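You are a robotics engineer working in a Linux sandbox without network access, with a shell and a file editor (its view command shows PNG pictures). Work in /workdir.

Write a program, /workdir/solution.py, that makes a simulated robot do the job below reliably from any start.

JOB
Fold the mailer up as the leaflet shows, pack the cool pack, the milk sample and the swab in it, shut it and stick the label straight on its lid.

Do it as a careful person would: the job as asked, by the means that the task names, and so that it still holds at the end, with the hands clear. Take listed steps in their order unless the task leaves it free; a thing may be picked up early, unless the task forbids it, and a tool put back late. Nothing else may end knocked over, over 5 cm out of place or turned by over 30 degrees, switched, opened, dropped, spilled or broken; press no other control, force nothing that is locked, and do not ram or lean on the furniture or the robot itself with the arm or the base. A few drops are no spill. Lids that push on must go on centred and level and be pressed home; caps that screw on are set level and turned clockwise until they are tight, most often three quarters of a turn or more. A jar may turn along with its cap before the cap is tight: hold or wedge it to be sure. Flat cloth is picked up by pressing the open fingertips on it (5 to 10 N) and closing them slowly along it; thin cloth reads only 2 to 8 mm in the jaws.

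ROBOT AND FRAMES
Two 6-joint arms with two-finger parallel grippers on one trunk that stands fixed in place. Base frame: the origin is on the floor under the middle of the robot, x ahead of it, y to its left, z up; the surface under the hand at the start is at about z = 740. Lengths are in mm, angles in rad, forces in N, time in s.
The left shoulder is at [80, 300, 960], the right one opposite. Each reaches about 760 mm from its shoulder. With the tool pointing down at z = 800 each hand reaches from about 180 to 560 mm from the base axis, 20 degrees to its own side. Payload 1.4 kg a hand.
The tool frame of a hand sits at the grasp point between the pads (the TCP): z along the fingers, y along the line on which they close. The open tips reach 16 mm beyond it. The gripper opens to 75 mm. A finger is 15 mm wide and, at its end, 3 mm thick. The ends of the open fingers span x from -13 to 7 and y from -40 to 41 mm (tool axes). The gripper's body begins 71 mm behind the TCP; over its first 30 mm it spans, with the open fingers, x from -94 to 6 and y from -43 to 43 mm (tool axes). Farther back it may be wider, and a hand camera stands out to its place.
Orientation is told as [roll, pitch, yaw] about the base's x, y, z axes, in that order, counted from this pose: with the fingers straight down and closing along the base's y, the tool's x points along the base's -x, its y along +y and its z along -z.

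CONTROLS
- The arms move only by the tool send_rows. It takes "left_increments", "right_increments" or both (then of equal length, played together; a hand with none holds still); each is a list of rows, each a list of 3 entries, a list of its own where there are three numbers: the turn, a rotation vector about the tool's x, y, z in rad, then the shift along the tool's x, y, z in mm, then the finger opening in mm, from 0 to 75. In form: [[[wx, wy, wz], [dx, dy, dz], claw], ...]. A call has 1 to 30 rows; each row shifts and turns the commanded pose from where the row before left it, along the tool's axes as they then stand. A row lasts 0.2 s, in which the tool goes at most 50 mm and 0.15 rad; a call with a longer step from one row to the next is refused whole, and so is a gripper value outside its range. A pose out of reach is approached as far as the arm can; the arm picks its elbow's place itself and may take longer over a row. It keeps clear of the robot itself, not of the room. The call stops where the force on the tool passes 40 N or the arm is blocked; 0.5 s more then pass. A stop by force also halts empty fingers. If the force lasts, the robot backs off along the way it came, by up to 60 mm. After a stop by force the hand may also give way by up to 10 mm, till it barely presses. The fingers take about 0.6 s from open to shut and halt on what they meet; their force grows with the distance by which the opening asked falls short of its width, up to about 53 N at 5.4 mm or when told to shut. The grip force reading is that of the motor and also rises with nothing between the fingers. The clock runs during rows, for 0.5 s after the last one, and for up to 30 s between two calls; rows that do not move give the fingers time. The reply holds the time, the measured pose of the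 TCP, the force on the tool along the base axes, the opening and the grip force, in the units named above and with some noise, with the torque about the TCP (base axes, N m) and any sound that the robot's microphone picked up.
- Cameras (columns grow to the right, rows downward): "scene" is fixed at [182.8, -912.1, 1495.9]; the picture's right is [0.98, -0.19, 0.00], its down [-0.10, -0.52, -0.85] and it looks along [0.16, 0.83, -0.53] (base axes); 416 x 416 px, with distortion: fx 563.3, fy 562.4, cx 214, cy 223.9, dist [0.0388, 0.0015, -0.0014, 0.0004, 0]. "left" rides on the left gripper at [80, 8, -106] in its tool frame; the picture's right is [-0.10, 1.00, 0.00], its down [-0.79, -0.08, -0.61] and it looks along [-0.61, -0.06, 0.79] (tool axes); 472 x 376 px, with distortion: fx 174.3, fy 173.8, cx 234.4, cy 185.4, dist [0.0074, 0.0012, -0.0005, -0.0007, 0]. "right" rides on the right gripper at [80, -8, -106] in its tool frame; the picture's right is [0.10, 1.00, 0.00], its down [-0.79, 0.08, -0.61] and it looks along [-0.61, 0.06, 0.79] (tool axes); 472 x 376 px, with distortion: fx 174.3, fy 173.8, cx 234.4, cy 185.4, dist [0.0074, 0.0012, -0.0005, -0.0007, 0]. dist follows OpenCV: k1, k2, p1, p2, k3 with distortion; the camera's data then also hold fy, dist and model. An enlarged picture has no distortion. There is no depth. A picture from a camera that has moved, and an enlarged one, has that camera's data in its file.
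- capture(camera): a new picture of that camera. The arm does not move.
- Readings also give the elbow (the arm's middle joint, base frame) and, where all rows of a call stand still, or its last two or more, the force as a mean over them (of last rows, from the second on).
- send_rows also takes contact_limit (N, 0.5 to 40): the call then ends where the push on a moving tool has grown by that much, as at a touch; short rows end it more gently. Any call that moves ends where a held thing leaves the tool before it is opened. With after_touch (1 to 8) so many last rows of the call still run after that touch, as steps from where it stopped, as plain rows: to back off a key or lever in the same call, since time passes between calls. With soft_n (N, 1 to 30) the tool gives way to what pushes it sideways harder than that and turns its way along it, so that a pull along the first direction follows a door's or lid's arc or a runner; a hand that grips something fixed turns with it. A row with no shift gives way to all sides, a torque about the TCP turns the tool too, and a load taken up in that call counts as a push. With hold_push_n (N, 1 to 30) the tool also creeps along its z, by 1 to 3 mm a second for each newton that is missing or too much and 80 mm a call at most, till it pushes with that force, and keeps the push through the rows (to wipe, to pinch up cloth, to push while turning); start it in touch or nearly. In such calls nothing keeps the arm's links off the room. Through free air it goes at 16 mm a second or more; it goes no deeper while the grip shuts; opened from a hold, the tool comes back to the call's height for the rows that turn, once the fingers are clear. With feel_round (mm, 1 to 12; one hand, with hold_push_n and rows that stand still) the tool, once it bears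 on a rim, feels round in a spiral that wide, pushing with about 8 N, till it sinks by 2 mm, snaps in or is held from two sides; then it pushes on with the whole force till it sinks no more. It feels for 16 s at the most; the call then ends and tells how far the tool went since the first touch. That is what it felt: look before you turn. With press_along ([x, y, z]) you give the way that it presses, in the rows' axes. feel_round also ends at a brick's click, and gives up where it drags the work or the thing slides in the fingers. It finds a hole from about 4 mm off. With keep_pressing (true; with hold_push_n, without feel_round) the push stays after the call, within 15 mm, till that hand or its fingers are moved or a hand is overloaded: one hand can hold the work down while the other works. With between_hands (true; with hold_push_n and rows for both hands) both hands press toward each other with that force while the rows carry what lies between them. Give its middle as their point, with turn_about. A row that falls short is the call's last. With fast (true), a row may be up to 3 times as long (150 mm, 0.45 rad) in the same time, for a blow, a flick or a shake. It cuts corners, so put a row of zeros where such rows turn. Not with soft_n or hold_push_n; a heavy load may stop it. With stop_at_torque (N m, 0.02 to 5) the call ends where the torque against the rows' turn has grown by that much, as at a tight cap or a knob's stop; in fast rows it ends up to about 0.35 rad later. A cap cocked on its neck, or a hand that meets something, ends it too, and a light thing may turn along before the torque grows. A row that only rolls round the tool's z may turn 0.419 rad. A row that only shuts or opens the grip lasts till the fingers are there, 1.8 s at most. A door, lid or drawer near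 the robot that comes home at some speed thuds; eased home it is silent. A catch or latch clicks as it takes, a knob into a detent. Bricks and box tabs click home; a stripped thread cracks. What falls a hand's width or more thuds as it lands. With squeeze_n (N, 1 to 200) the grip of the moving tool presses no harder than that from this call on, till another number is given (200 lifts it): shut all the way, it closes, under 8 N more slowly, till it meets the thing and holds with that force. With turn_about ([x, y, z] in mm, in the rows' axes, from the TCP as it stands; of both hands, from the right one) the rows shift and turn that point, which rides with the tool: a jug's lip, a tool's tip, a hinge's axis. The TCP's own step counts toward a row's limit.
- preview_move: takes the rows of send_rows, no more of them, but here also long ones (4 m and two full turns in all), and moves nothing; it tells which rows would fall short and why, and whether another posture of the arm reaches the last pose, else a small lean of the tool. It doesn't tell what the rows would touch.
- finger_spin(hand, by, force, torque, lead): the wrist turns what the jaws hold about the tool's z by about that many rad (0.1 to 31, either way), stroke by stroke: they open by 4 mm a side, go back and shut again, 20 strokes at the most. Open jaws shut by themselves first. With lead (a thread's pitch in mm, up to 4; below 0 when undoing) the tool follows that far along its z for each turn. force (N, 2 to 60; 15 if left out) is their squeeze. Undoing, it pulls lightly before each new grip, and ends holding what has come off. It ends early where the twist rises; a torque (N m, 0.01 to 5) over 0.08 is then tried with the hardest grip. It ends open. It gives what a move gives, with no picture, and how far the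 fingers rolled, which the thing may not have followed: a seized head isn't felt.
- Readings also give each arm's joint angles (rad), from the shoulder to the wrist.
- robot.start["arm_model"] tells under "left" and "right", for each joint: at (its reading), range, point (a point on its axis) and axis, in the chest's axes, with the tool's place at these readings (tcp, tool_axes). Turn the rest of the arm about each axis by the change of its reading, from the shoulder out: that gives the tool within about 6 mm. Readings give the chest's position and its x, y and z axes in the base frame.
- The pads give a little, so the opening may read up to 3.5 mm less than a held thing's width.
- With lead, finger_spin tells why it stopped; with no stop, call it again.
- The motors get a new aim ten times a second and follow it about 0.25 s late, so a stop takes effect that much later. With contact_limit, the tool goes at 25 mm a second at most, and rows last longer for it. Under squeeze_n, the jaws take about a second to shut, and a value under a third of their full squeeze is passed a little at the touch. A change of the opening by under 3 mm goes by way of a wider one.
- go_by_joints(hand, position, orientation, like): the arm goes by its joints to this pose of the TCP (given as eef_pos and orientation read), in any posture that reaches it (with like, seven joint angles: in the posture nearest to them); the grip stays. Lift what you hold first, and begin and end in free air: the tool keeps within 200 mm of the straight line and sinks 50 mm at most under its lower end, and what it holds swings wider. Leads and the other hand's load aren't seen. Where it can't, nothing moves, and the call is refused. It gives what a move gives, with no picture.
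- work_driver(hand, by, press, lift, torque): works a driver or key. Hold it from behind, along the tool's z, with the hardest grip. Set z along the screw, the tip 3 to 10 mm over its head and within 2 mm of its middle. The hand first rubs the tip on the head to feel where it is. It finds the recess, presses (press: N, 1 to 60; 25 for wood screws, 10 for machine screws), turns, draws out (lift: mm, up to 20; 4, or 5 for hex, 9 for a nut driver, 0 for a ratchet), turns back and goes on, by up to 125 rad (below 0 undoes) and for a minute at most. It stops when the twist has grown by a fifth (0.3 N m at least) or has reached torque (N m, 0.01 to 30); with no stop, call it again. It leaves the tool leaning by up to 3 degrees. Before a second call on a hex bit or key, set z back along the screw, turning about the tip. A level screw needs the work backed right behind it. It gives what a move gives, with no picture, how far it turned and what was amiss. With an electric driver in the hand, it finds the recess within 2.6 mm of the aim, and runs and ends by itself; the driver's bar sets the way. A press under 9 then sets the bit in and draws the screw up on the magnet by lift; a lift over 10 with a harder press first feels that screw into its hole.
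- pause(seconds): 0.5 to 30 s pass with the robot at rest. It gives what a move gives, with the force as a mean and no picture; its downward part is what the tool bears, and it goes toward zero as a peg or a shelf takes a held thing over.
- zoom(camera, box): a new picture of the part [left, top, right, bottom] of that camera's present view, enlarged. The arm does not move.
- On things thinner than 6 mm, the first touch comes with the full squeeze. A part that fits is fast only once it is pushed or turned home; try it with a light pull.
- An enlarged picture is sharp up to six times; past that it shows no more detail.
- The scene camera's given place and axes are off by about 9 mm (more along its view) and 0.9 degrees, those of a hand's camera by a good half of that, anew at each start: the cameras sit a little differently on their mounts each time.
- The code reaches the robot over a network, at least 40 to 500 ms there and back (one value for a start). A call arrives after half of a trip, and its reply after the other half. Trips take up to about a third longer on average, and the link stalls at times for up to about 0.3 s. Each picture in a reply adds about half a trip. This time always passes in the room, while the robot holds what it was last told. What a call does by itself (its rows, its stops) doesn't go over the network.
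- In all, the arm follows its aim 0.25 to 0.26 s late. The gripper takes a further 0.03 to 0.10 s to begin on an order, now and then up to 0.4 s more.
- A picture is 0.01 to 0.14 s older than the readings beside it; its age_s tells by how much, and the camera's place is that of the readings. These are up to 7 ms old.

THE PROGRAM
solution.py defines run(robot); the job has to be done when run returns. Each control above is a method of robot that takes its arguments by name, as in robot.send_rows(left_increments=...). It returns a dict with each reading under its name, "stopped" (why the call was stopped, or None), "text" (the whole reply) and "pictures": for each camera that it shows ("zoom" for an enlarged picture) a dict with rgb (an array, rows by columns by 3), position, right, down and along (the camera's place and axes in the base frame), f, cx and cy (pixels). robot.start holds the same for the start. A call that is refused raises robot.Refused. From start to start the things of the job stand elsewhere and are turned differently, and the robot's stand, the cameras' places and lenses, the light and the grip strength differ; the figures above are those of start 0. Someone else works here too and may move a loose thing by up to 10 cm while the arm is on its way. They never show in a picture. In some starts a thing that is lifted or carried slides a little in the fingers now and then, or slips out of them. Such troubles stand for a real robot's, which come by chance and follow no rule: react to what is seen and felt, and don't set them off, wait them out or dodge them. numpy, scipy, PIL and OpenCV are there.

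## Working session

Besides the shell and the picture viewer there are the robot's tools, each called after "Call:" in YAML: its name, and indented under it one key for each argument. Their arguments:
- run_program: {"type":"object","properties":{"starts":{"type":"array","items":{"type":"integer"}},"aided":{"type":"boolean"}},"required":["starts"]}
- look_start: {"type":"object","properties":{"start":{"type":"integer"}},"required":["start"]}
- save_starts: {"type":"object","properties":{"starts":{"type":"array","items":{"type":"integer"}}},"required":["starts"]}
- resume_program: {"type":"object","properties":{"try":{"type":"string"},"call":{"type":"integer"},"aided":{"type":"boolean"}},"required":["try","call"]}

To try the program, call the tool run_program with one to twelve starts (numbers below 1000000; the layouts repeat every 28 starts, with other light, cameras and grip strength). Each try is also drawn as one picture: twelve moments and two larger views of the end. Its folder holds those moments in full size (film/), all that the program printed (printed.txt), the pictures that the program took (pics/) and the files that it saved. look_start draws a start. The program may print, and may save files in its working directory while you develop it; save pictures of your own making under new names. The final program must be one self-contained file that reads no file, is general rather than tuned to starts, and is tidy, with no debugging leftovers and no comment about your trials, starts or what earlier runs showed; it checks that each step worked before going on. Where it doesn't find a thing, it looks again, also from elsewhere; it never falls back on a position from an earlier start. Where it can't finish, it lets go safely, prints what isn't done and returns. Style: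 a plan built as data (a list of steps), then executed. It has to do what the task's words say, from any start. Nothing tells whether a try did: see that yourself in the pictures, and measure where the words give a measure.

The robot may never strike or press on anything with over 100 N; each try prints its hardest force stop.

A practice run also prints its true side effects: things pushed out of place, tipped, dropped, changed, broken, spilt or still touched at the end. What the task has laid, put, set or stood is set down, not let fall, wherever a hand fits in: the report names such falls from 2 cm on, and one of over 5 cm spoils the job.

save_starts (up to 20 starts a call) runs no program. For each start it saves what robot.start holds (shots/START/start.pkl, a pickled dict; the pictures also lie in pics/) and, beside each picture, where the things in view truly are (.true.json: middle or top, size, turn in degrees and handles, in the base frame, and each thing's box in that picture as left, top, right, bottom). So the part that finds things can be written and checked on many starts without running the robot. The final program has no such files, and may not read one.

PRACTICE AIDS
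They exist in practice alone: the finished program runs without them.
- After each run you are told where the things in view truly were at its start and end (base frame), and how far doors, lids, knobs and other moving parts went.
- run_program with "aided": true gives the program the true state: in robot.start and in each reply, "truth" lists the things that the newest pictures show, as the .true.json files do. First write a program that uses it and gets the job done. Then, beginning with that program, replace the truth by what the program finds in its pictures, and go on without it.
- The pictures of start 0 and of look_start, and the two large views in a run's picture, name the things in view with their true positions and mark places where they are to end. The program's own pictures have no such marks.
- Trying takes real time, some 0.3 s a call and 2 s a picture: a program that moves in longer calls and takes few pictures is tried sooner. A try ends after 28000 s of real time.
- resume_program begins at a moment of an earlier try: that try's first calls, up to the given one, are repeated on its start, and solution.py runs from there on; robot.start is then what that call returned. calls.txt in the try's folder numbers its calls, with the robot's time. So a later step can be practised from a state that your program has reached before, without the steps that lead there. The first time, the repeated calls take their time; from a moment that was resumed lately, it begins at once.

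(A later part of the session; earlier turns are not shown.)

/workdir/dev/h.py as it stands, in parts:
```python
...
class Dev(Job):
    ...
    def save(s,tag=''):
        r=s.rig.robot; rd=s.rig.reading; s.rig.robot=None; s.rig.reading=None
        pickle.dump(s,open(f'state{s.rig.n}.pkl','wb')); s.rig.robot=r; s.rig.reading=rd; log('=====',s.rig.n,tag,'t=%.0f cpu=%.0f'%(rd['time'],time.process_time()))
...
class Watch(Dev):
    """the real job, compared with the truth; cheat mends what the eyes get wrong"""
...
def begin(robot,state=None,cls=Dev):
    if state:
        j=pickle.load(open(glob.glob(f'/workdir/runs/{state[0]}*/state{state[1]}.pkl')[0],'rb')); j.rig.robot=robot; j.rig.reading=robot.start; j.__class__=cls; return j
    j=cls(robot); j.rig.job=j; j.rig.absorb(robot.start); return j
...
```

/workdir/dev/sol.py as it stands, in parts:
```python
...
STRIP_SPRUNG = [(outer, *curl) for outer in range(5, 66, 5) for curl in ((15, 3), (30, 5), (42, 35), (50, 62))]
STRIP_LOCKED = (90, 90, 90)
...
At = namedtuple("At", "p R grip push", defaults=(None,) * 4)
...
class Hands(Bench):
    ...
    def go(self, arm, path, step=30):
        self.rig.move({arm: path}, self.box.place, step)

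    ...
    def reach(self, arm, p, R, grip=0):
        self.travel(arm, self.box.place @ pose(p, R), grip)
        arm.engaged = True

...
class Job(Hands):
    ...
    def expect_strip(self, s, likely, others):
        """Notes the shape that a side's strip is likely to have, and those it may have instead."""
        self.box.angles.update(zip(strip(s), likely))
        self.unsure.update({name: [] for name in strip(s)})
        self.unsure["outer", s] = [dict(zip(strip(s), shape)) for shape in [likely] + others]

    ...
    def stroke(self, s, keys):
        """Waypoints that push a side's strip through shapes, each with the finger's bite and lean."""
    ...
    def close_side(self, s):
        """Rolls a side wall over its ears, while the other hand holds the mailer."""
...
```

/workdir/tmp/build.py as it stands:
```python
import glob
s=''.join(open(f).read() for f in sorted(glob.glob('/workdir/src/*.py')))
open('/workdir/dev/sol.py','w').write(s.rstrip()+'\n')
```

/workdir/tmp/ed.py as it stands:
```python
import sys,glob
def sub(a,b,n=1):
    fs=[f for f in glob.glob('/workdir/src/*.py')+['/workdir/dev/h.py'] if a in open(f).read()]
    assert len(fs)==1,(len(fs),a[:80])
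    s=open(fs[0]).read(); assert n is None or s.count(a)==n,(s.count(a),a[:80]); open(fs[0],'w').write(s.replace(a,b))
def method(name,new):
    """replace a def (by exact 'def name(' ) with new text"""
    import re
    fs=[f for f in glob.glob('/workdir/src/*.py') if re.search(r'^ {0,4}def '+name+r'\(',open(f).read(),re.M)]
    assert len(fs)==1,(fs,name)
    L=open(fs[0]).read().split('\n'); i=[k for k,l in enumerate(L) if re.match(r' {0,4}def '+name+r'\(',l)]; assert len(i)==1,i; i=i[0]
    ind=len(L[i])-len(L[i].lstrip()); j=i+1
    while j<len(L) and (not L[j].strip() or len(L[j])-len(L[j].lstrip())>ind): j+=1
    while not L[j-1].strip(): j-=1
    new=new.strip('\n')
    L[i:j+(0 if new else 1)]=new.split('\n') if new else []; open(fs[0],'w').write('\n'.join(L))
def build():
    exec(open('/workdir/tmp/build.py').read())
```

```bash
cd /workdir; awk '/## 11 /,/## 405/' runs/068_start7/log.txt | cut -c1-150; sed -n 110,170p src/c_mailer.py
```

```text
## 11 lift the left side off the table @ 298
301 press r[-1 -20 -1]e[-1 -0 -1]d18 | 
304 prise l[-1 191 1]e[-1 1 -1]g59.7 | 
305 prise l[-1 184 2]e[-1 -1 0]d36g60.3 r[-2 -17 0]e[-2 3 -0]d15 | 
306 prise l[-1 175 35]e[-1 -1 0]d33g60.2 r[-2 -17 0]e[-2 3 -0]d15 | li=17 lt=15
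307 prise l[-0 160 54]e[-0 -3 0]d14g59.8 r[-1 -18 -0]e[-1 2 -1]d15 | li=39 lo=2
308 prise l[-1 197 54]e[-1 -1 0]g59.6 r[-1 -20 -0]e[-1 0 -1]d18 | li=16 lt=3 lo=0
## 316 look (0.8,-0.3,0.1) drift1 lo=0 lt=3 li=16 | err front-5 lt+11 li-11 FIX
===== 316 before 12 t=588 cpu=13
## 12 lift the right side off the table @ 316
319 press l[-2 21 -1]e[-2 1 -1]d22 | 
322 prise r[-0 -193 0]e[-0 -4 -2]g59.8 | 
323 prise r[-1 -183 1]e[-1 2 -1]d27g60.5 l[-3 19 -0]e[-3 -1 -1]d16 | 
324 prise r[-1 -176 31]e[-1 0 -3]d26g60.2 l[-3 19 -0]e[-3 -1 -1]d15 | rt=14 ri=14
325 prise r[-1 -165 48]e[-1 -3 -5]d16g60.1 l[-3 20 -1]e[-3 -0 -1]d16 | rt=21 ri=27
326 prise r[-0 -199 51]e[-0 -0 -2]g59.7 l[-3 21 -1]e[-3 1 -1]d23 | rt=6 ri=9
## 334 look (0.3,-1.3,0.0) drift0 ro=0 rt=6 ri=9 | err front-5 
===== 334 before 13 t=621 cpu=14
## 13 raise the back wall and roll the right side over its ears @ 334
337 pinch r[94 -87 34]e[-2 1 -4]g1.7 | 
338 swing_back r[56 -87 49]e[-3 0 -4]g1.7 | t1 M(-6,-1,0) back=44
341 pinch l[56 86 54]e[-2 -2 1]g2.1 | t1 M(-7,-1,-0) lbe=90
342 shift_held l[56 134 54]e[-3 -3 1]g2.1 r[24 -38 48]e[-5 -2 -5]g1.7 | t1 M(-23,56,-9) 
343 release r[28 -87 87]e[-0 0 -2]g24.0 | t1 M(-8,-5,1) 
344 swing_back l[22 85 40]e[-1 -2 2]g2.1 | M(-4,-5,0) back=91
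345 raise_back l[23 94 39]e[-1 -3 1]d22g2.1 | t1 M(-4,-4,0) lbe=74
## 348 look (0.6,2.2,0.3) drift6 back=91 | err front-5 
352 stand_strip r[-9 -57 89]e[-1 2 -1] | M(-3,1,-2) lbe=76 ro=84 rt=44 ri=27
354 stand_strip r[-9 -157 92]e[-1 -0 -2] | M(-3,1,-2) ro=44 rt=22 ri=14
356 roll_strip r[-12 -79 17]e[-4 3 1]d12g23.6 | M(-4,2,-3) ro=90 rt=90 ri=72
 !! ['stopped in row 2 (right hand): the held thing left the tool; the commanded pose is now the measured one']
358 lock_strip r[-8 -82 26]e[0 4 -0]g21.0 | t1 M(-1,1,-2) rt=76 ri=91
 !! ['heard: click, click']
359 lock_strip r[-12 -89 5]e[-4 -2 -2]g15.3 | M(-1,1,-1) rt=82 ri=98
360 lock_strip r[-8 -88 74]e[0 -2 -2]g21.8 | M(-1,1,-1) 
361 lock_strip r[-9 -87 67]e[-1 -2 -0]g3.7 | M(-1,1,-1) 
362 lock_strip r[-11 -90 61]e[-3 -4 -1]d29g3.4 | M(-1,1,-1) rt=94 ri=86
364 release l[-0 107 75]e[-2 1 -2]g24.3 | M(-1,1,-1) 
367 travel l[-1 186 150]e[-1 1 -0]g24.3 | M(-0,1,-1) back=85
## 372 look (0.3,-0.5,-0.5) drift1 ro=90 rt=93 ri=87 | err tuck+5 ri+9 
===== 372 before 14 t=715 cpu=16
## 14 roll the left side over its ears @ 372
375 pinch r[-60 -36 38]e[-0 -1 -0]g2.3 | 
376 close_side r[-60 -37 37]e[0 -2 -1]g2.3 | 
380 stand_strip l[-8 59 90]e[-0 -1 1] | li=51 lt=17 lo=87 lfe=89 lbe=89
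382 stand_strip l[-8 157 93]e[-0 0 -0] | li=27 lt=7 lo=46 lfe=87
384 roll_strip l[-13 84 14]e[-5 1 -2]g21.8 | li=130 lt=35 lo=90 lfe=90
385 lock_strip l[-9 85 25]e[-1 -2 -1]g21.7 | t1 M(0,2,-0) lt=33
386 lock_strip l[-13 93 5]e[-5 6 -2]g20.3 | li=121 lt=56
387 lock_strip l[-11 87 24]e[-3 0 -2]g20.8 | t1 li=123 lt=45
388 lock_strip l[-19 90 5]e[-11 3 -2]g15.8 | li=122 lt=55
389 lock_strip l[-9 85 26]e[-1 -1 -0]g21.4 | li=119 lt=47
390 lock_strip l[-22 92 3]e[-14 5 -4]d17g15.3 | li=120 lt=57
391 lock_strip l[-12 86 23]e[-4 -0 -3]g20.3 | lt=48
392 lock_strip l[-13 88 6]e[-5 1 -1]g15.2 | lt=57
393 lock_strip l[-10 85 25]e[-2 -2 -1]g20.5 | lt=46
394 lock_strip l[-19 89 4]e[-11 2 -3]g14.5 | li=118 lt=58
395 lock_strip l[-9 88 74]e[-1 2 -2]g21.7 | t1 li=75 lt=34 lo=65 lfe=88
396 lock_strip l[-7 86 67]e[1 1 0]g3.5 | li=83 lt=36 lo=56
397 lock_strip l[-12 85 61]e[-4 -1 -1]d36g3.5 | lo=61 lbe=98
398 lift_off l[-8 85 85]e[0 -0 -2]g3.5 | li=74 lt=33 lo=52 lbe=88
399 release r[-61 -61 77]e[0 -0 -1]g23.9 | 
## 405 look (-0.5,-0.2,0.0) drift1 lo=52 lt=33 li=74 | err tuck+6 lbe-12 li-68 FIX
    RIMS = blank_rims()
    MOVED_BY = np.array([[hinge in lineage(name) for hinge in NAMES] for name in NAMES])

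    def __init__(self, place, angles=None):
        self.place = place
        self.angles = dict.fromkeys(PANELS, 0.0) | (angles or {})

    def bent(self, angles):
        return Mailer(self.place, self.angles | angles)

    def fold(self, name):
        panel = PANELS[name]
        R = about(cross(panel.out, UP), self.angles[name])
        return pose(panel.hinge - R @ panel.hinge, R)

    def frame(self, name):
        """Takes a point of the flat blank on this panel to the mailer's frame."""
        return self.frame(PANELS[name].parent) @ self.fold(name) if PANELS[name].parent else np.eye(4)

    def frames(self):
        """The frames of all panels, on the table."""
        frames = {None: self.place}
        for name, panel in PANELS.items():
            frames[name] = frames[panel.parent] @ self.fold(name)
        return np.array([frames[name] for name in NAMES])

    def points(self, panels=NAMES):
        return np.vstack([apply(frame, self.POINTS[name]) for frame, name in zip(self.frames(), NAMES) if name in panels])

    def footprint(self, height):
        """Points of the mailer, in its own frame, that are lower than height."""
        points = apply(inverse(self.place), self.points()[::3])
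        return points[points[:, 2] < height]

    def edges(self, eye, frames=None, panels=NAMES):
        frames = self.frames() if frames is None else frames
        chosen = np.isin(self.RIMS[0], [NAMES.index(name) for name in panels])
        panel, flat, out = (column[chosen] for column in self.RIMS)
        point, out = (np.einsum("nij,nj->ni", frames[panel, :3, :3], v) for v in (flat, out))
        point, normal = point + frames[panel, :3, 3], frames[panel, :3, 2]
        facing = (unit(eye - point) * normal).sum(1)
        point += normal * np.sign(facing)[:, None] * CARD / 2
        across = unit(cross(cross(normal, out), point - eye))
        across *= np.sign((across * out).sum(1))[:, None]
        depths = depth_along(frames, eye, point + 3 * across)
        behind, depth = depths.argmin(0), depths.min(0)
        flush = (depth < 8) & ((frames[behind, :3, 2] * normal).sum(1) > cos(25))
        keep = (depth > -5) & ~flush & (abs(facing) > 0.12)
        return Edges(panel[keep], point[keep], across[keep], np.isinf(depth[keep]))


def depth_along(frames, eye, points):
    """For each panel and point: how far beyond the point the ray from eye meets the panel."""
    rays = unit(points - eye) @ frames[:, :3, :3]
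    start = (eye - frames[:, None, :3, 3]) @ frames[:, :3, :3]
    far = (CARD / 2 - start[..., 2]) / (rays[..., 2] + 1e-12)
    met = (panel_at(start + far[..., None] * rays) == np.arange(len(frames))[:, None]) & (far > 0)
    return np.where(met, far - np.linalg.norm(points - eye, axis=1), np.inf)
```

```bash
cd /workdir/tmp; cat > e.py <<'EOF'
from ed import *
method('roll_strip','''
    def roll_strip(self, s):
        """The crease that gives first takes all the bending, so the finger begins close to the wall's top."""
        arm = self.arm[s]
        path = self.stroke(s, [(45, 12, 22, 42, 40, -26, 0, 0), (68, 14, 26, 47, 44, -30, 1.5, 0),
                               (90, 22, 32, 50, 48, -32, 3.5, 1.5), (90, 55, 34, 51, 48, -32, 2.5, 4),
                               (86, 85, 38, 48, 46, -32, 1, 5), (90, 90, 55, 34, 42, -32, 0, 4),
                               (90, 88, 70, 22, 36, -32, -1, 5), (90, 86, 82, 14, 22, -32, 0, 6)])
        if not arm.engaged:
            self.reach(arm, path[0].p + 30 * s * V, path[0].R, 40)
        self.expect_strip(s, STRIP_LOCKED, STRIP_SPRUNG)
        self.go(arm, [At(path[0].p + 10 * s * V, path[0].R, 40)] + path, 8)
''')
build()
EOF
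python e.py; cd ..; cat > solution.py <<'EOF'
import sys; sys.path.insert(0,'/workdir/dev')
from h import *
class T(Watch):
    def roll_strip(s,k):
        s.rig.chop=4; Watch.roll_strip(s,k); s.rig.chop=0
@guarded
def run(robot):
    j=begin(robot,('068_start7',372),T)
    j.close_side(1); j.save()
EOF
```

```text
(no output)
```

Call:
resume_program:
  try: "068_start7"
  call: 372
  aided: true

```text
start 7: the program ran to its end; ended at 796 s after 34 calls; force stops 0; side effects: none; picture: runs/069_start7/film.png
truly, at the start (base frame, mm): mailer middle [392.0, -43.0, 741.0], turned -83.0 degrees; cool pack middle [525.0, 230.0, 750.0], turned 53.0 degrees; mailer inside top [396.0, -42.0, 743.0], turned -83.0 degrees; milk sample middle [261.0, 276.0, 757.0], turned -55.0 degrees; swab middle [453.0, 373.0, 748.0], turned -63.0 degrees; label middle [358.0, -398.0, 815.0], turned -78.0 degrees; mailer left inner wall middle [369.0, 145.0, 741.0], turned to 0.0 degrees (shut 90.0, open 0.0); mailer left wall top middle [373.0, 112.0, 741.0], turned to 0.0 degrees (shut 90.0, open 0.0); mailer front wall middle [303.0, -53.0, 741.0], turned to 0.0 degrees (shut 90.0, open 0.0); mailer left outer wall middle [377.0, 78.0, 741.0], turned to -0.0 degrees (shut 90.0, open 0.0); mailer right front ear middle [318.0, -166.0, 741.0], turned to -0.0 degrees (shut 90.0, open 0.0); mailer left front ear middle [291.0, 60.0, 741.0], turned to -0.0 degrees (shut 90.0, open 0.0); mailer left back ear middle [466.0, 81.0, 741.0], turned to 0.0 degrees (shut 90.0, open 0.0); mailer right outer wall middle [406.0, -163.0, 741.0], turned to -0.0 degrees (shut 90.0, open 0.0); mailer right wall top middle [411.0, -197.0, 741.0], turned to 0.0 degrees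 (shut 90.0, open 0.0); mailer right inner wall middle [415.0, -230.0, 741.0], turned to 0.0 degrees (shut 90.0, open 0.0)
truly, at the end (base frame, mm): mailer middle [371.0, 11.0, 741.0], turned -92.0 degrees; cool pack middle [525.0, 230.0, 750.0], turned 53.0 degrees; mailer inside top [375.0, 11.0, 743.0], turned -92.0 degrees; milk sample middle [261.0, 276.0, 757.0], turned -55.0 degrees; swab middle [453.0, 373.0, 748.0], turned -63.0 degrees; label middle [358.0, -398.0, 815.0], turned -78.0 degrees; mailer right lid wing middle [437.0, -93.0, 860.0], turned to 0.1 degrees (shut 90.0, open 0.0); mailer left lid wing middle [445.0, 110.0, 860.0], turned to -0.1 degrees (shut 90.0, open 0.0); mailer right wall top middle [367.0, -77.0, 802.0], turned to 92.5 degrees (shut 90.0, open 0.0); mailer left wall top middle [374.0, 99.0, 803.0], turned to 89.8 degrees (shut 90.0, open 0.0); mailer right outer wall middle [367.0, -80.0, 772.0], turned to 89.5 degrees (shut 90.0, open 0.0); mailer left outer wall middle [374.0, 102.0, 772.0], turned to 89.5 degrees (shut 90.0, open 0.0); mailer right inner wall middle [368.0, -73.0, 772.0], turned to 86.8 degrees (shut 90.0, open 0.0); mailer left inner wall middle [374.0, 95.0, 773.0], turned to 89.5 degrees (shut 90.0, open 0.0); mailer right back ear middle [403.0, -78.0, 773.0], turned to 89.5 degrees (shut 90.0, open 0.0); mailer right front ear middle [334.0, -75.0, 772.0], turned to 89.5 degrees (shut 90.0, open 0.0)
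truly, parts that move: mailer left inner wall turns from 90 (shut) to 0 (open) degrees: 0 at the start, 0 to 99.9 on the way, 89.5 at the end; mailer left wall top turns from 90 (shut) to 0 (open) degrees: 0 at the start, 0 to 91.5 on the way, 89.8 at the end; mailer front wall turns from 90 (shut) to 0 (open) degrees: 0 at the start, 0 to 150.1 on the way, 88.2 at the end; mailer left outer wall turns from 90 (shut) to 0 (open) degrees: -0 at the start, -0 to 90.4 on the way, 89.5 at the end; mailer right front ear turns from 90 (shut) to 0 (open) degrees: -0 at the start, -40.9 to 153.9 on the way, 89.5 at the end; mailer left front ear turns from 90 (shut) to 0 (open) degrees: -0 at the start, -40.9 to 147.5 on the way, 89.5 at the end; mailer left back ear turns from 90 (shut) to 0 (open) degrees: 0 at the start, 0 to 148.1 on the way, 89.5 at the end; mailer right outer wall turns from 90 (shut) to 0 (open) degrees: -0 at the start, -0 to 90.4 on the way, 89.5 at the end
```

```bash
cd /workdir; cut -c1-150 runs/069_start7/log.txt
```

```text
375 pinch r[-60 -36 38]e[-0 -1 -0]g2.6 | 
376 close_side r[-60 -36 37]e[-0 -1 -1]g2.6 | 
380 stand_strip l[-8 58 90]e[0 -2 0] | li=52 lt=17 lo=86 lfe=89 lbe=89
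382 stand_strip l[-8 157 92]e[-0 0 -1] | li=28 lt=7 lo=46 lfe=87
383 roll_strip l[-7 161 77]e[1 -2 1]g42.1 | li=32 lo=55
384 roll_strip l[-7 113 82]e[1 -7 1]g45.5 | lt=9 lo=85 lfe=89
385 roll_strip l[-8 98 76]e[0 -3 1]g47.3 | li=52 lt=21 lo=90
386 roll_strip l[-8 95 66]e[0 -2 1]g47.6 | li=56 lt=48
387 roll_strip l[-8 87 51]e[0 -3 -0]g44.2 | li=54 lt=74 lo=85
388 roll_strip l[-10 85 33]e[-2 -0 -2]g39.2 | li=69 lt=80 lo=88
389 roll_strip l[-14 85 19]e[-6 2 -3]g29.5 | li=72 lt=92
390 roll_strip l[-15 83 16]e[-7 1 -1]g22.9 | li=76 lt=88 lo=90
 !! ['stopped in row 2 (left hand): the held thing left the tool; the commanded pose is now the measured one']
392 lock_strip l[-9 86 26]e[-1 -0 -0]g21.4 | t1 M(2,2,-0) li=95 lt=73
 !! ['heard: click, click']
393 lock_strip l[-16 93 5]e[-8 6 -2]g15.1 | li=100 lt=80
394 lock_strip l[-8 88 75]e[-0 2 -1]g22.0 | 
395 lock_strip l[-9 87 69]e[-1 2 2]g2.6 | 
396 lock_strip l[-13 90 60]e[-5 5 -2]d33g2.6 | li=90 lt=89
398 release r[-61 -61 77]e[-0 -1 -2]g24.5 | 
## 406 look (-0.6,0.5,0.2) drift1 lo=90 lt=90 li=90 | err tuck+6 lfe-6 lbe-13 lo-5 
## CRASH _pickle.PicklingError: Can't pickle <class '<run_path>.T'>: import of module '<run_path>' failed @ save:82 < run:9 < run:134
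```

```bash
cd /workdir && ls && cat solution.py && cat dev/full.py && cat dev/h.py && wc -l src/*.py
```

```text
dev
pics
runs
shots
solution.py
src
src_old
start0
tmp
import sys; sys.path.insert(0,'/workdir/dev')
from h import *
class T(Watch):
    def roll_strip(s,k):
        s.rig.chop=4; Watch.roll_strip(s,k); s.rig.chop=0
@guarded
def run(robot):
    j=begin(robot,('068_start7',372),T)
    j.close_side(1); j.save()
import sys; sys.path.insert(0,'/workdir/dev')
from h import *
@guarded
def run(robot):
    play_plan(begin(robot,cls=Watch))
"""development harness: logs against the truth"""
import sys,os,pickle,re,traceback,inspect,time,glob,copy
sys.path.insert(0,'/workdir/dev')
from sol import *
import sol
np.set_printoptions(precision=1,suppress=True,linewidth=200)
TN={'mailer front wall':'front','mailer back wall':'back','mailer lid':'lid','mailer tuck flap':'tuck'}
for n,s in(('left',1),('right',-1)):
    for a,b in(('front ear','front ear'),('back ear','back ear'),('lid wing','wing'),('outer wall','outer'),('wall top','top'),('inner wall','inner')): TN[f'mailer {n} {a}']=(b,s)
def short(k): return k if isinstance(k,str) else 'lr'[k[1]<0]+''.join(w[0] for w in k[0].split())
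LOG=None
def log(*a):
    global LOG
    if LOG is None: LOG=open('log.txt','w')
    print(re.sub(r'\[ ','[',re.sub(' +',' ',' '.join(map(str,a)))).replace('. ',' ').replace('.]',']'),file=LOG,flush=True)
def true_place(tr):
    A=[];B=[]
    for t in tr:
        k=TN.get(t['name'])
        if k and PANELS[k].parent=='floor': A.append(PANELS[k].hinge[:2]); B.append(t['pivot'][:2])
    if len(A)<2:
        m=[t for t in tr if t['name']=='mailer']
        return on_table(*m[0]['centre'][:2],m[0]['yaw']+90) if m else None
    A=np.array(A);B=np.array(B,float); a=A-A.mean(0); b=B-B.mean(0); th=np.arctan2((a[:,0]*b[:,1]-a[:,1]*b[:,0]).sum(),(a*b).sum())
    return on_table(*(B.mean(0)-rot([0,0,th])[:2,:2]@A.mean(0)),np.degrees(th))
def xyy(D): return '(%.1f,%.1f,%.1f)'%(D[0,3],D[1,3],heading(D))
class DevRig(Rig):
    n=0; job=None; ang={}; things={}; P=None; shown={}; gauge=np.eye(4); chop=0; last=None; verbose=1
    def absorb(s,r):
        if r.get('truth'):
            tr=r['truth']; s.ang={**s.ang,**{TN[t['name']]:t['now'] for t in tr if t['name'] in TN}}
            s.things={**s.things,**{t['name']:t for t in tr if t['name'] not in TN}}
            P=true_place(tr)
            if P is not None: s.P=P
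    def call(s,name,**k):
        s.n+=1
        try: r=Rig.call(s,name,**k)
        except Trouble as e: s.n-=0; log('   REFUSED',e); raise
        s.absorb(r)
        if name=='preview_move':
            if 'fall short' in r['text']: log('   pv',r['text'][:200].replace('\n',' '))
        else:
            ex=[l for l in r['text'].split('\n') if not l.startswith(('left_','right_','time','chest','stops so far','left joints','right joints'))]
            if ex and 'time' in r and name in('send_rows','pause','go_by_joints'): log('   !!',str(ex)[:200])
        return r
    def picture(s,*a):
        s.last=Rig.picture(s,*a); return s.last
    def true_box(s): return Mailer(s.gauge@s.P,s.ang)
    def true_thing(s,n):
        t=s.things[n]; return s.gauge@pose((*t['centre'][:2],t['centre'][2]-(ITEMS[n].height/2 if n in ITEMS else 0)),about(UP,t['yaw']+90*(n=='label')))
    def state(s):
        new={k:v for k,v in s.ang.items() if abs(v-s.shown.get(k,0))>1.5}
        o=' '.join(f'{short(k)}={v:.0f}' for k,v in new.items()); s.shown={**s.shown,**new}
        if s.P is not None and s.job.box:
            D=inverse(s.job.box.place)@s.gauge@s.P
            if norm(D[:2,3])>2 or abs(heading(D))>1.2: o='M(%.0f,%.0f,%.0f) '%(D[0,3],D[1,3],heading(D))+o
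        m=s.things.get('mailer')
        if m and m['tilt']: o=f"t{m['tilt']} "+o
        return o
    def move(s,paths,*a,**k):
        n=max(map(len,paths.values())); fs=[]; f=sys._getframe(1)
        while f and len(fs)<7: fs.append(f.f_code.co_name); f=f.f_back
        if s.chop and n>s.chop and 'travel' not in fs[:2]:
            for i in range(0,n,s.chop): s.move({h:p[i:i+s.chop] or [At()] for h,p in paths.items()},*a,**k)
            return
        tag=[f for f in fs if f not in('go','both','move','play')][0]
        try: Rig.move(s,paths,*a,**k)
        finally:
            j=s.job
            if j.box and j.label is not None and s.verbose:
                old=s.shown; st=s.state()
                if tag not in('travel','lift_off') or old!=s.shown: log(s.n,tag,*[f"{a.name[0]}{j.where(a)[:3,3].round()}e{(j.where(a)-j.aimed(a))[:3,3].round()}"+(f"d{norm((a.sent-s.read(a))[:3,3]):.0f}" if norm((a.sent-s.read(a))[:3,3])>12 else '')+(f"g{s.width(a)}" if a.grip>0 or s.width(a)>.3 else '') for a in paths],'|',st)
sol.Rig=DevRig
class Dev(Job):
    kept=[]
    def view(s,arm,*a,**k):
        v=Job.view(s,arm,*a,**k); v.raw=(s.rig.n,arm.name,{k:x for k,x in s.rig.last.items()},v.place.copy(),v.tint,v.slack,np.packbits(v.hidden)); return v
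    def dump(s,tag,views,**more):
        r=s.rig; pickle.dump(dict(views=[v.raw for v in views if hasattr(v,'raw')],ang=r.ang,P=r.P,gauge=r.gauge,things=r.things,**more),open(f'{tag}{r.n:04d}.pkl','wb'))
    def save(s,tag=''):
        r=s.rig.robot; rd=s.rig.reading; s.rig.robot=None; s.rig.reading=None
        pickle.dump(s,open(f'state{s.rig.n}.pkl','wb')); s.rig.robot=r; s.rig.reading=rd; log('=====',s.rig.n,tag,'t=%.0f cpu=%.0f'%(rd['time'],time.process_time()))
BRIEF=None
def brief(*a):
    global BRIEF
    if BRIEF is None: BRIEF=open('brief.txt','w')
    print(*a,file=BRIEF,flush=True); log('##',*a)
class Watch(Dev):
    """the real job, compared with the truth; cheat mends what the eyes get wrong"""
    cheat=1
    def calibrate_arms(s):
        Dev.calibrate_arms(s); r=s.rig
        if r.P is not None: r.gauge=s.box.place@inverse(r.P); brief('gauge',xyy(inverse(r.P)@s.box.place))
    def survey_table(s):
        Dev.survey_table(s); s.views=[]; brief('edge',s.edge,'leaflet',xyy(s.leaflet),*[n[:4]+xyy(inverse(s.rig.true_thing(n))@P) for n,P in s.items.items() if n in s.rig.things])
    def scan(s,*a):
        v=Dev.scan(s,*a); s.dump('scan',v); return v
    def inspect(s,arm,n,place):
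        P=Dev.inspect(s,arm,n,place); r=s.rig
        if n in r.things:
            T=r.true_thing(n); brief(' ',r.n,'inspect',n,xyy(inverse(T)@P),'moved %.0f'%norm((P-place)[:2,3]))
            if s.cheat and norm((T-P)[:2,3])>12: brief('  FIX'); return T
        return P
    def track(s,views,far):
        prior=copy.deepcopy(s.box); s.dump('look',views,prior=prior,unsure=s.unsure,far=far); t=time.time(); ok=Dev.track(s,views,far); r=s.rig
        if r.P is None: return ok
        T=r.true_box(); D=inverse(T.place)@s.box.place; bad={k:s.box.angles[k]-T.angles[k] for k in NAMES if abs(s.box.angles[k]-T.angles[k])>(8 if k[0] in('top','inner') else 4)}
        fix=s.cheat and (not ok or norm(D[:2,3])>4 or abs(heading(D))>2.5 or any(abs(bad.get(k,0))>10 for k in s.unsure))
        brief(' ',r.n,'look','' if ok else 'UNSURE',xyy(D),'drift%.0f'%norm((T.place-prior.place)[:2,3]),' '.join(f'{short(k)}={T.angles[k]:.0f}' for k in s.unsure),'| err',' '.join(f'{short(k)}{v:+.0f}' for k,v in bad.items()),'FIX'*bool(fix))
        if fix: s.box=T; return True
        return ok
    def slide(s,route): brief(' ',s.rig.n,'slide to',xyy(route[-1])); Dev.slide(s,route)
    def carry(s,n,g):
        Dev.carry(s,n,g)
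        if n in s.rig.things: brief(' ',s.rig.n,'carried',n,xyy(s.items[n]),'err',xyy(inverse(s.items[n])@s.rig.true_thing(n)),'tilt',s.rig.things[n]['tilt'])
def play_plan(j,first=0,last=99):
    sol.print=lambda *a:brief('  TROUBLE',j.rig.n,blame()[:230])
    for i,st in list(enumerate(PLAN))[first:last]:
        if i>1: j.save(f'before {i}')
        brief(i,st.words,'@',j.rig.n)
        if not j.perform(st._replace(action=getattr(type(j),st.action.__name__))): brief('GAVE UP'); break
    j.stand_back(); r=j.rig
    if r.P is not None:
        T=r.true_box(); brief('END cpu%.0f'%time.process_time(),' '.join(f'{short(k)}={v:.0f}' for k,v in T.angles.items()),*[n[:4]+xyy(inverse(T.place)@r.true_thing(n)) for n in [*ITEMS,'label'] if n in r.things])
def unraw(raw):
    n,name,p,place,white,slack,hid=raw; v=View(p,place.copy(),white-white[1],slack); v.hidden=np.unpackbits(hid)[:v.red.size].reshape(v.red.shape); v.rgb=p['rgb']; v.name=name; return v
def begin(robot,state=None,cls=Dev):
    if state:
        j=pickle.load(open(glob.glob(f'/workdir/runs/{state[0]}*/state{state[1]}.pkl')[0],'rb')); j.rig.robot=robot; j.rig.reading=robot.start; j.__class__=cls; return j
    j=cls(robot); j.rig.job=j; j.rig.absorb(robot.start); return j
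def blame(): return ''.join(traceback.format_exc().splitlines(True)[-1:]).strip()+' @ '+' < '.join(f'{f.name}:{f.lineno}' for f in traceback.extract_tb(sys.exc_info()[2])[::-1])
def guarded(f):
    def run(robot):
        try: f(robot)
        except Exception: brief('CRASH',blame())
    return run
   151 src/a_geometry.py
   188 src/b_arm.py
   167 src/c_mailer.py
    49 src/c_things.py
   205 src/d_rig.py
   327 src/e_vision.py
   223 src/f_bench.py
   329 src/g_hands.py
   329 src/h_job.py
    50 src/i_plan.py
  2018 total
```

```bash
cd /workdir && cat src/g_hands.py
```

```text
# ---------------------------------------------------------------- handling

def together(*entries):
    """Poses that the hands take at one time: (side, fingertips' place, stance, opening), in the mailer's frame."""
    return [[(side, pose(p, R), grip) for side, p, R, grip in entries]]


def poses(*entries):
    """Poses that the hands take one after the other."""
    return [together(entry)[0] for entry in entries]


WORK_PLACES = sorted(lattice((280, -30, -15), (460, 135, 45), 5)[::2, ::3].reshape(-1, 3).tolist(),
                     key=lambda p: abs(p[0] - 375) / 6 + abs(p[1] - 10) / 10 + abs(p[2]))
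OUTER, INNER = 1, -1
SLIDE_LOSS = 0.14   # the share of its way by which the mailer lags behind the fingers
SPARE_PLACES = lattice((260, 200), (560, 400), 20).reshape(-1, 2)


class Hands(Bench):
    """Ways of pressing, lifting, folding, sliding and carrying; places are in the mailer's frame."""

    def where(self, arm):
        return inverse(self.box.place) @ self.rig.tip(arm)

    def aimed(self, arm):
        return inverse(self.box.place) @ arm.aim

    def go(self, arm, path, step=30):
        self.rig.move({arm: path}, self.box.place, step)

    def both(self, first, second, pairs, step):
        self.rig.move(dict(zip((first, second), zip(*pairs))), self.box.place, step)

    def reach(self, arm, p, R, grip=0):
        self.travel(arm, self.box.place @ pose(p, R), grip)
        arm.engaged = True

    def press(self, arm, p, R, force):
        """Sets the shut fingertips on p and presses down."""
        self.reach(arm, p + 14 * UP, R)
        self.go(arm, [At(p), At(p - 2 * UP, push=-force * UP)], 6)

    def lift_off(self, arm, height=25):
        p = self.aimed(arm)[:3, 3]
        self.go(arm, [At(p + 2 * UP, push=NONE), At(p + height * UP)], 15)
        arm.engaged = False

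    def pinch(self, arm, p, R, depth=35, grip=26):
        """Grips a panel from its edge."""
        self.reach(arm, p - depth * R[:, 2], R, grip)
        self.go(arm, [At(p), At(grip=0), At(), At(), At()], 10)
        if self.rig.width(arm) < 0.8:
            raise Trouble(f"the {arm.name} hand missed the card")

    def release(self, arm, grip=24, depth=40):
        """Opens the fingers and draws them back along themselves."""
        M = self.aimed(arm)
        self.go(arm, [At(grip=grip, push=NONE), At(), At(), At(M[:3, 3] - depth * M[:3, 2] + 10 * UP)], 12)
        arm.engaged = False

    def let_go(self):
        """Frees both hands from whatever they are at."""
        for arm in self.arm.values():
            if arm.engaged:
                arm.load, width = NO_POINTS, self.rig.width(arm)
                with suppress(Trouble):
                    self.release(arm, min(width + 16, 75) if width > 0.8 else 0, 50)
                arm.engaged = False

    # ------------------------------------------------------------ folding

    def settle(self, arm, p, along):
        """Makes up for what the soft arm has fallen short of p along a direction."""
        for _ in range(2):
            short = (p - self.where(arm)[:3, 3]) @ along
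            if short < 1:
                break
            self.go(arm, [At(self.aimed(arm)[:3, 3] + along * min(short, 8)), At()], 6)

    def prise(self, arm, out, hinge, reach, stance_at):
        """Lifts an edge off the table: the outer finger's pad thrusts flat against it and rises with it.

        A lift that slips still leaves the edge a little higher, for a deeper bite at the next.
        """
        holder = self.arm[-arm.side]
        weight = holder.push @ self.box.place[:3, :3]

        def at(angle, down=0):
            force = np.interp(angle, [27, 50], [10, 4.5])
            p = centre + reach * (out * cos(angle) + UP * sin(angle)) - 0.45 * force * out
            push = -out * force - UP * max(force * (sin(angle) - 0.2), down)
            return At(p, push=push), At(push=weight + 0.6 * force * out)

        for R in map(stance_at, (4, 4, 6, 3, 5)):
            centre = hinge - R[:, 1] * np.sign(R[:, 1] @ out) * 30
            edge = centre + reach * out
            if not arm.engaged:
                self.reach(arm, edge + 7 * out + 14 * UP, R, 60)
            self.go(arm, [At(edge + 7 * out + UP, R), At(edge + 5 * out, push=-6 * UP),
                          At(edge, push=-2 * out - 4.5 * UP)], 5)
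            self.both(arm, holder, [at(0, down) for down in (4.5, 3, 2, 2)], 8)
            self.both(arm, holder, [at(angle) for angle in (0, 0.7, 1.5, *spaced(3, 30, 2.5), 30)], 8)
            if held := (self.where(arm) - self.aimed(arm))[:3, 3] @ out > -15:
                self.both(arm, holder, [at(angle) for angle in (*spaced(33, 52, 3), 52, 52, 52)], 8)
            p = self.aimed(arm)[:3, 3]
            self.both(arm, holder, [(At(p + 8 * out, push=NONE), At(push=weight)),
                                    (At(vec(*(edge + 9 * out)[:2], p[2])), At())], 8)
            if held:
                break
        self.lift_off(arm, 15)
        self.lift_off(holder)

    def touching(self, arm, box, flap, spot, R, bite=0, grip=0, finger=OUTER):
        """Where the fingertips just bear on the outside of a flap; if they are open, one of them does.

        A flap that still slopes outward is pushed by its edge, which clings to the
        finger: the tips then keep bite below it.
        """
        panel, F = PANELS[flap], box.frame(flap)
        side = finger * np.sign(R[:, 1] @ panel.out)
        points = (arm.FINGERS[side, True] if grip else arm.fingers(0, fine=True)) @ R.T
        aside = -side * R[:, 1] * grip / 2
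        if bite and F[:3, :3] @ panel.out @ panel.out > 0:
            shift = (points[abs(points[:, 2] - bite) < 1.2] @ -panel.out).max()
            return apply(F, vec(*spot, 0) + panel.out * bite) - UP * bite + panel.out * shift + aside
        p = apply(F, (*spot, 0))
        points = apply(inverse(F), p + points)
        return p - F[:3, 2] * points[within(panel.outline, points), 2].max() + aside

    def bearing(self, arm, flap, angle, spot, R, grip, rest, bite):
        """The waypoint that holds a flap at this angle against its crease."""
        panel, box = PANELS[flap], self.box.bent({flap: angle})
        F = box.frame(flap)[:3, :3]
        sprung = 0 if rest is None else np.clip(angle - rest + 4, 0, 10 + 0.36 * angle)
        force = CREASE_STIFFNESS * panel.crease * sprung / ((vec(*spot, 0) - panel.hinge) @ panel.out)
        push = force * F @ (UP - panel.out * (np.interp(angle, [30, 70, 90], [2, 1, 0]) if bite else 0))
        return At(self.touching(arm, box, flap, spot, R, bite, grip) + push * (0.4, 0.4, 0.1), R, grip, push)

    def crease(self, arm, flap, spot, stance_at, peak, bite=0, dwell=6, run_up=9, grip_at=lambda angle: 0):
        """Pushes a flap round to peak, holds it there and lets it spring back."""
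        rest = self.box.angles[flap]
        start, sprung = max(rest, 18) if bite else rest, max(0.6 * peak, min(rest, peak))

        def at(angle, loaded=True):
            return self.bearing(arm, flap, angle, spot, stance_at(angle), grip_at(angle), rest if loaded else None, bite)

        first = at(start, False)
        back = PANELS[flap].out if bite and rest < 90 else -self.box.frame(flap)[:3, 2]
        self.reach(arm, first.p + run_up * back + UP * max(14 - first.p[2], 0), first.R, first.grip)
        self.expect(flap, sprung, -30, 130)
        self.go(arm, [At(first.p + 9 * back), first] + [at(a) for a in spaced(start, peak, 8)[1:]] + [At()], 8)
        self.settle(arm, at(peak).p, unit(at(peak).push))
        self.rig.wait(dwell)
        self.go(arm, [at(a, False) for a in spaced(peak, max(peak * 0.55 - 12, rest - 5), 12)], 12)

    # ------------------------------------------------------------ sliding the mailer

    def fixture_gap(self):
        """A measure of how far the mailer, as it is folded now, would be from the leaflet and the feeder."""
        footprint, things = self.box.footprint(40), self.fixtures()
        things = cKDTree(things[things[:, 2] < TABLE + 15, :2])
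        return lambda place: min(things.query(apply(place, footprint)[:, :2], distance_upper_bound=30)[0].min(), 30)

    def work_place(self, needs):
        """Where the mailer should lie for the hands to take these poses: where it is, if that will do."""
        gap, lying, things = self.fixture_gap(), self.box.footprint(8), cKDTree(self.fixtures())

        def margins(place):
            yield (apply(place, lying)[:, 0].min() - self.edge) / 4
            yield gap(place) - 10
            for moment in needs:
                links = None
                for s, tip, grip in moment:
                    arm, tip = self.arm[s], place @ tip
                    yield arm.slack(arm.joints(tip @ inverse(TCP_TO_TIP)), grip).min()
                    yield arm.gap(tip, grip, things) - 12
                    if links is not None:
                        yield (arm.link_gap(tip, links) - LINK_GAP) / 2
                    links = arm.links(tip)

        best, most = self.box.place, min(margins(self.box.place)) + 3
        for place in (on_table(*numbers) for numbers in WORK_PLACES if most < 3):
            if all(margin > most + 0.5 for margin in margins(place)):
                best, most = place, min(margins(place))
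        return best

    def slide_route(self, goal):
        """Places from here to goal, 20 degrees apart at most, that swerve round the fixtures."""
        gap, start = self.fixture_gap(), self.box.place
        swerves = sorted(lattice((-150, -150, 0), (150, 150, 0), 10).reshape(-1, 3), key=norm)
        short, routes = wrap(heading(goal) - heading(start)), []
        for turn in (short, short - 360 * np.sign(short)) if abs(short) > 120 else (short,):
            route, cost = [], abs(turn)
            for t in np.linspace(0, 1, 2 + int(max(abs(turn) / 20, norm((goal - start)[:3, 3]) / 80)))[1:-1]:
                place = on_table(*(start + (goal - start) * t)[:2, 3], heading(start) + turn * t)
                swerve = next((swerve for swerve in swerves if gap(pose(swerve) @ place) > 16), swerves[-1])
                route, cost = route + [pose(swerve) @ place], cost + norm(swerve)
            routes.append((cost, route + [goal]))
        return min(routes, key=lambda found: found[0])[1]

    def slide(self, route):
        """Slides the mailer through these places under two fingertips."""
        angles, yaw = self.box.angles, wrap(heading(blend(self.box.place, route[-1], 0.5)))
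        spot = vec(0, 106, CARD) if angles["outer", 1] < 30 else vec(0, 86, 63) if angles["lid"] < 60 else vec(0, 66, 64)
        turn, lean = about(UP, -yaw * (abs(yaw) > 35)), -np.clip((self.box.place[0, 3] - 400) / 7, 0, 20)
        grips = {arm: pose(turn @ (spot * (1, s, 1)), turn @ stance(0, lean, 14 * s)) for s, arm in self.arm.items()}
        for arm, grip in grips.items():
            self.press(arm, grip[:3, 3] + UP, grip[:3, :3], 5)
        paths, places = {arm: [] for arm in grips}, [self.box.place] + route
        places[-1] = blend(places[-2], places[-1], 1 + SLIDE_LOSS)
        for here, there in zip(places, places[1:]):
            for arm, grip in grips.items():
                A, B = here @ grip, there @ grip
                paths[arm] += [At(A[:3, 3] - UP, push=3 * unit(B[:3, 3] - A[:3, 3]) - 5 * UP), At(B[:3, 3] - UP, B[:3, :3])]
        self.rig.move({arm: path + [At(push=-4 * UP)] for arm, path in paths.items()}, step=8)
        self.box.place = route[-1]
        for arm in grips:
            self.lift_off(arm)
        self.look(far=32)

    def make_ready(self, needs):
        """Brings the mailer to where the hands can take these poses, with nothing in their way."""
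        for _ in range(10):
            goal = self.work_place(needs)
            route = [] if goal is self.box.place else self.slide_route(goal)
            self.clear_away([self.box.place] + route)
            if not route:
                return
            self.slide(route[:2] if abs(wrap(heading(goal) - heading(self.box.place))) > 45 else route)
        raise Trouble("the mailer won't slide to where it can be worked on")

    # ------------------------------------------------------------ carrying

    def clear_away(self, places):
        """Sets aside the items that would be in the way of the mailer at any of these places."""
        footprint = self.box.footprint(70)
        swept = np.vstack([apply(place, footprint) for place in places])

        def gap(name, place):
            return cKDTree(swept[:, :2]).query(apply(place, ITEMS[name].points())[:, :2])[0].min()

        for name, place in list(self.items.items()):
            if gap(name, place) < 35:
                if better := [spare for spare in self.spare_places(name, swept) if gap(name, spare) > gap(name, place) + 15]:
                    self.carry(name, better)

    def spare_places(self, name, swept):
        """Free places for an item, well off the points swept; the best come first."""
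        others = [apply(place, ITEMS[other].points()) for other, place in self.items.items() if other != name]
        swept, others = cKDTree(swept[:, :2]), cKDTree(np.vstack(others + [self.fixtures()])[:, :2])

        def cost(place):
            points = apply(place, ITEMS[name].points()[::4])[:, :2]
            gaps = swept.query(points)[0].min(), others.query(points)[0].min(), points[:, 0].min() - self.edge
            return (vec(65, 45, 25) - gaps).clip(0) @ (20, 100, 50) + place[1, 3] + abs(place[0, 3] - 400) / 2

        return sorted((on_table(x, y, 0) for x, y in SPARE_PLACES), key=cost)[:40]

    def grasp_for(self, name, goals):
        """The roomiest grip that takes an item from where it lies and sets it down at the first goal it can."""
        item, arm, things = ITEMS[name], self.left, self.obstacles(name)
        tall = cKDTree(things[things[:, 2] > TABLE + 70])
        around = cKDTree(things[things[:, 2] > TABLE + 1])
        grasps, takes = item.grasps(), {}

        def tightness(tip, grip, rise, low):
            path = [pose(UP * height) @ tip for height in (0, rise / 2, rise)]
            if not all(arm.reaches(M, 4, grip) for M in path[::2]):
                return np.inf
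            return sum(max(0, room - min(arm.gap(M, grip, near) for M in path))
                       for near, room in ((low, 10), (tall, 26)))

        for goal in goals:
            best, least, inside = None, 30, cKDTree(things[things[:, 2] > goal[2, 3] + 1])
            for number, (grasp, cost) in enumerate(grasps):
                if cost < least and number not in takes:
                    takes[number] = cost + tightness(self.items[name] @ grasp, item.width + 20, 60, around)
                for turn in item.turns if takes.get(number, np.inf) < least else ():
                    put = goal @ pose(R=about(UP, turn))
                    total = takes[number] + tightness(put @ grasp, item.width + 8, 76, inside)
                    if total < least:
                        best, least = (grasp, put), total - 0.5
            if best:
                return best
        raise Trouble(f"there is no way to grip the {name}")

    def approach(self, name, goals):
        """Brings the open hand over an item, and makes sure from there that it still lies so."""
        item, arm = ITEMS[name], self.left
        for _ in range(3):
            self.items[name] = self.inspect(arm, name, self.items[name])
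            grasp, put = self.grasp_for(name, goals)
            self.travel(arm, pose(60 * UP) @ self.items[name] @ grasp, item.width + 20)
            view = self.view(arm, apply(self.items[name], block(150, 110, 30, 60)))
            place, score = fit_marks([view], item.marks, self.items[name], (3, 2, 1))
            if score > 0.4 and norm((place - self.items[name])[:3, 3]) < 12:
                self.items[name] = blend(place, self.items[name], 0.3)
                return grasp, put
        raise Trouble(f"the {name} isn't where it was seen")

    def holds(self, name):
        return abs(self.rig.width(self.left) - ITEMS[name].width) < 7

    def carry(self, name, goals):
        """Picks an item up and sets it down at one of the goals; if it slips out, it is picked up anew."""
        item, arm, rig = ITEMS[name], self.left, self.rig
        for _ in range(4):
            grasp, put = self.approach(name, goals)
            take, place = self.items[name] @ grasp, put @ grasp
            arm.engaged = True
            rig.move({arm: [At(take[:3, 3], take[:3, :3]), At(), At(grip=item.width), At(grip=0), At(), At(), At()]},
                     step=8, squeeze_n=25)
            rig.move({arm: [At(take[:3, 3] + 25 * UP)]}, step=12)
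            if self.holds(name):
                arm.load = apply(inverse(grasp), item.points())
                over = pose((*place[:2, 3], TABLE + (78 if put[2, 3] > TABLE + 1 else 20) + grasp[2, 3]), place[:3, :3])
                self.travel(arm, over, 0, but=name)
            if delivered := self.holds(name):
                rig.move({arm: [At(place[:3, 3] + 8 * UP), At()]}, step=10)
                rig.move({arm: [At(place[:3, 3], push=-3 * UP), At()]}, step=3)
                self.items[name] = put
            arm.load, here = NO_POINTS, arm.aim[:3, 3]
            rig.move({arm: [At(grip=item.width + 8, push=NONE), At(), At()]}, squeeze_n=200)
            rig.move({arm: [At(here + 20 * UP), At(vec(*here[:2], max(here[2] + 20, TABLE + 85)))]}, step=12)
            arm.engaged = False
            if delivered:
                return
        raise Trouble(f"the {name} keeps slipping")
```

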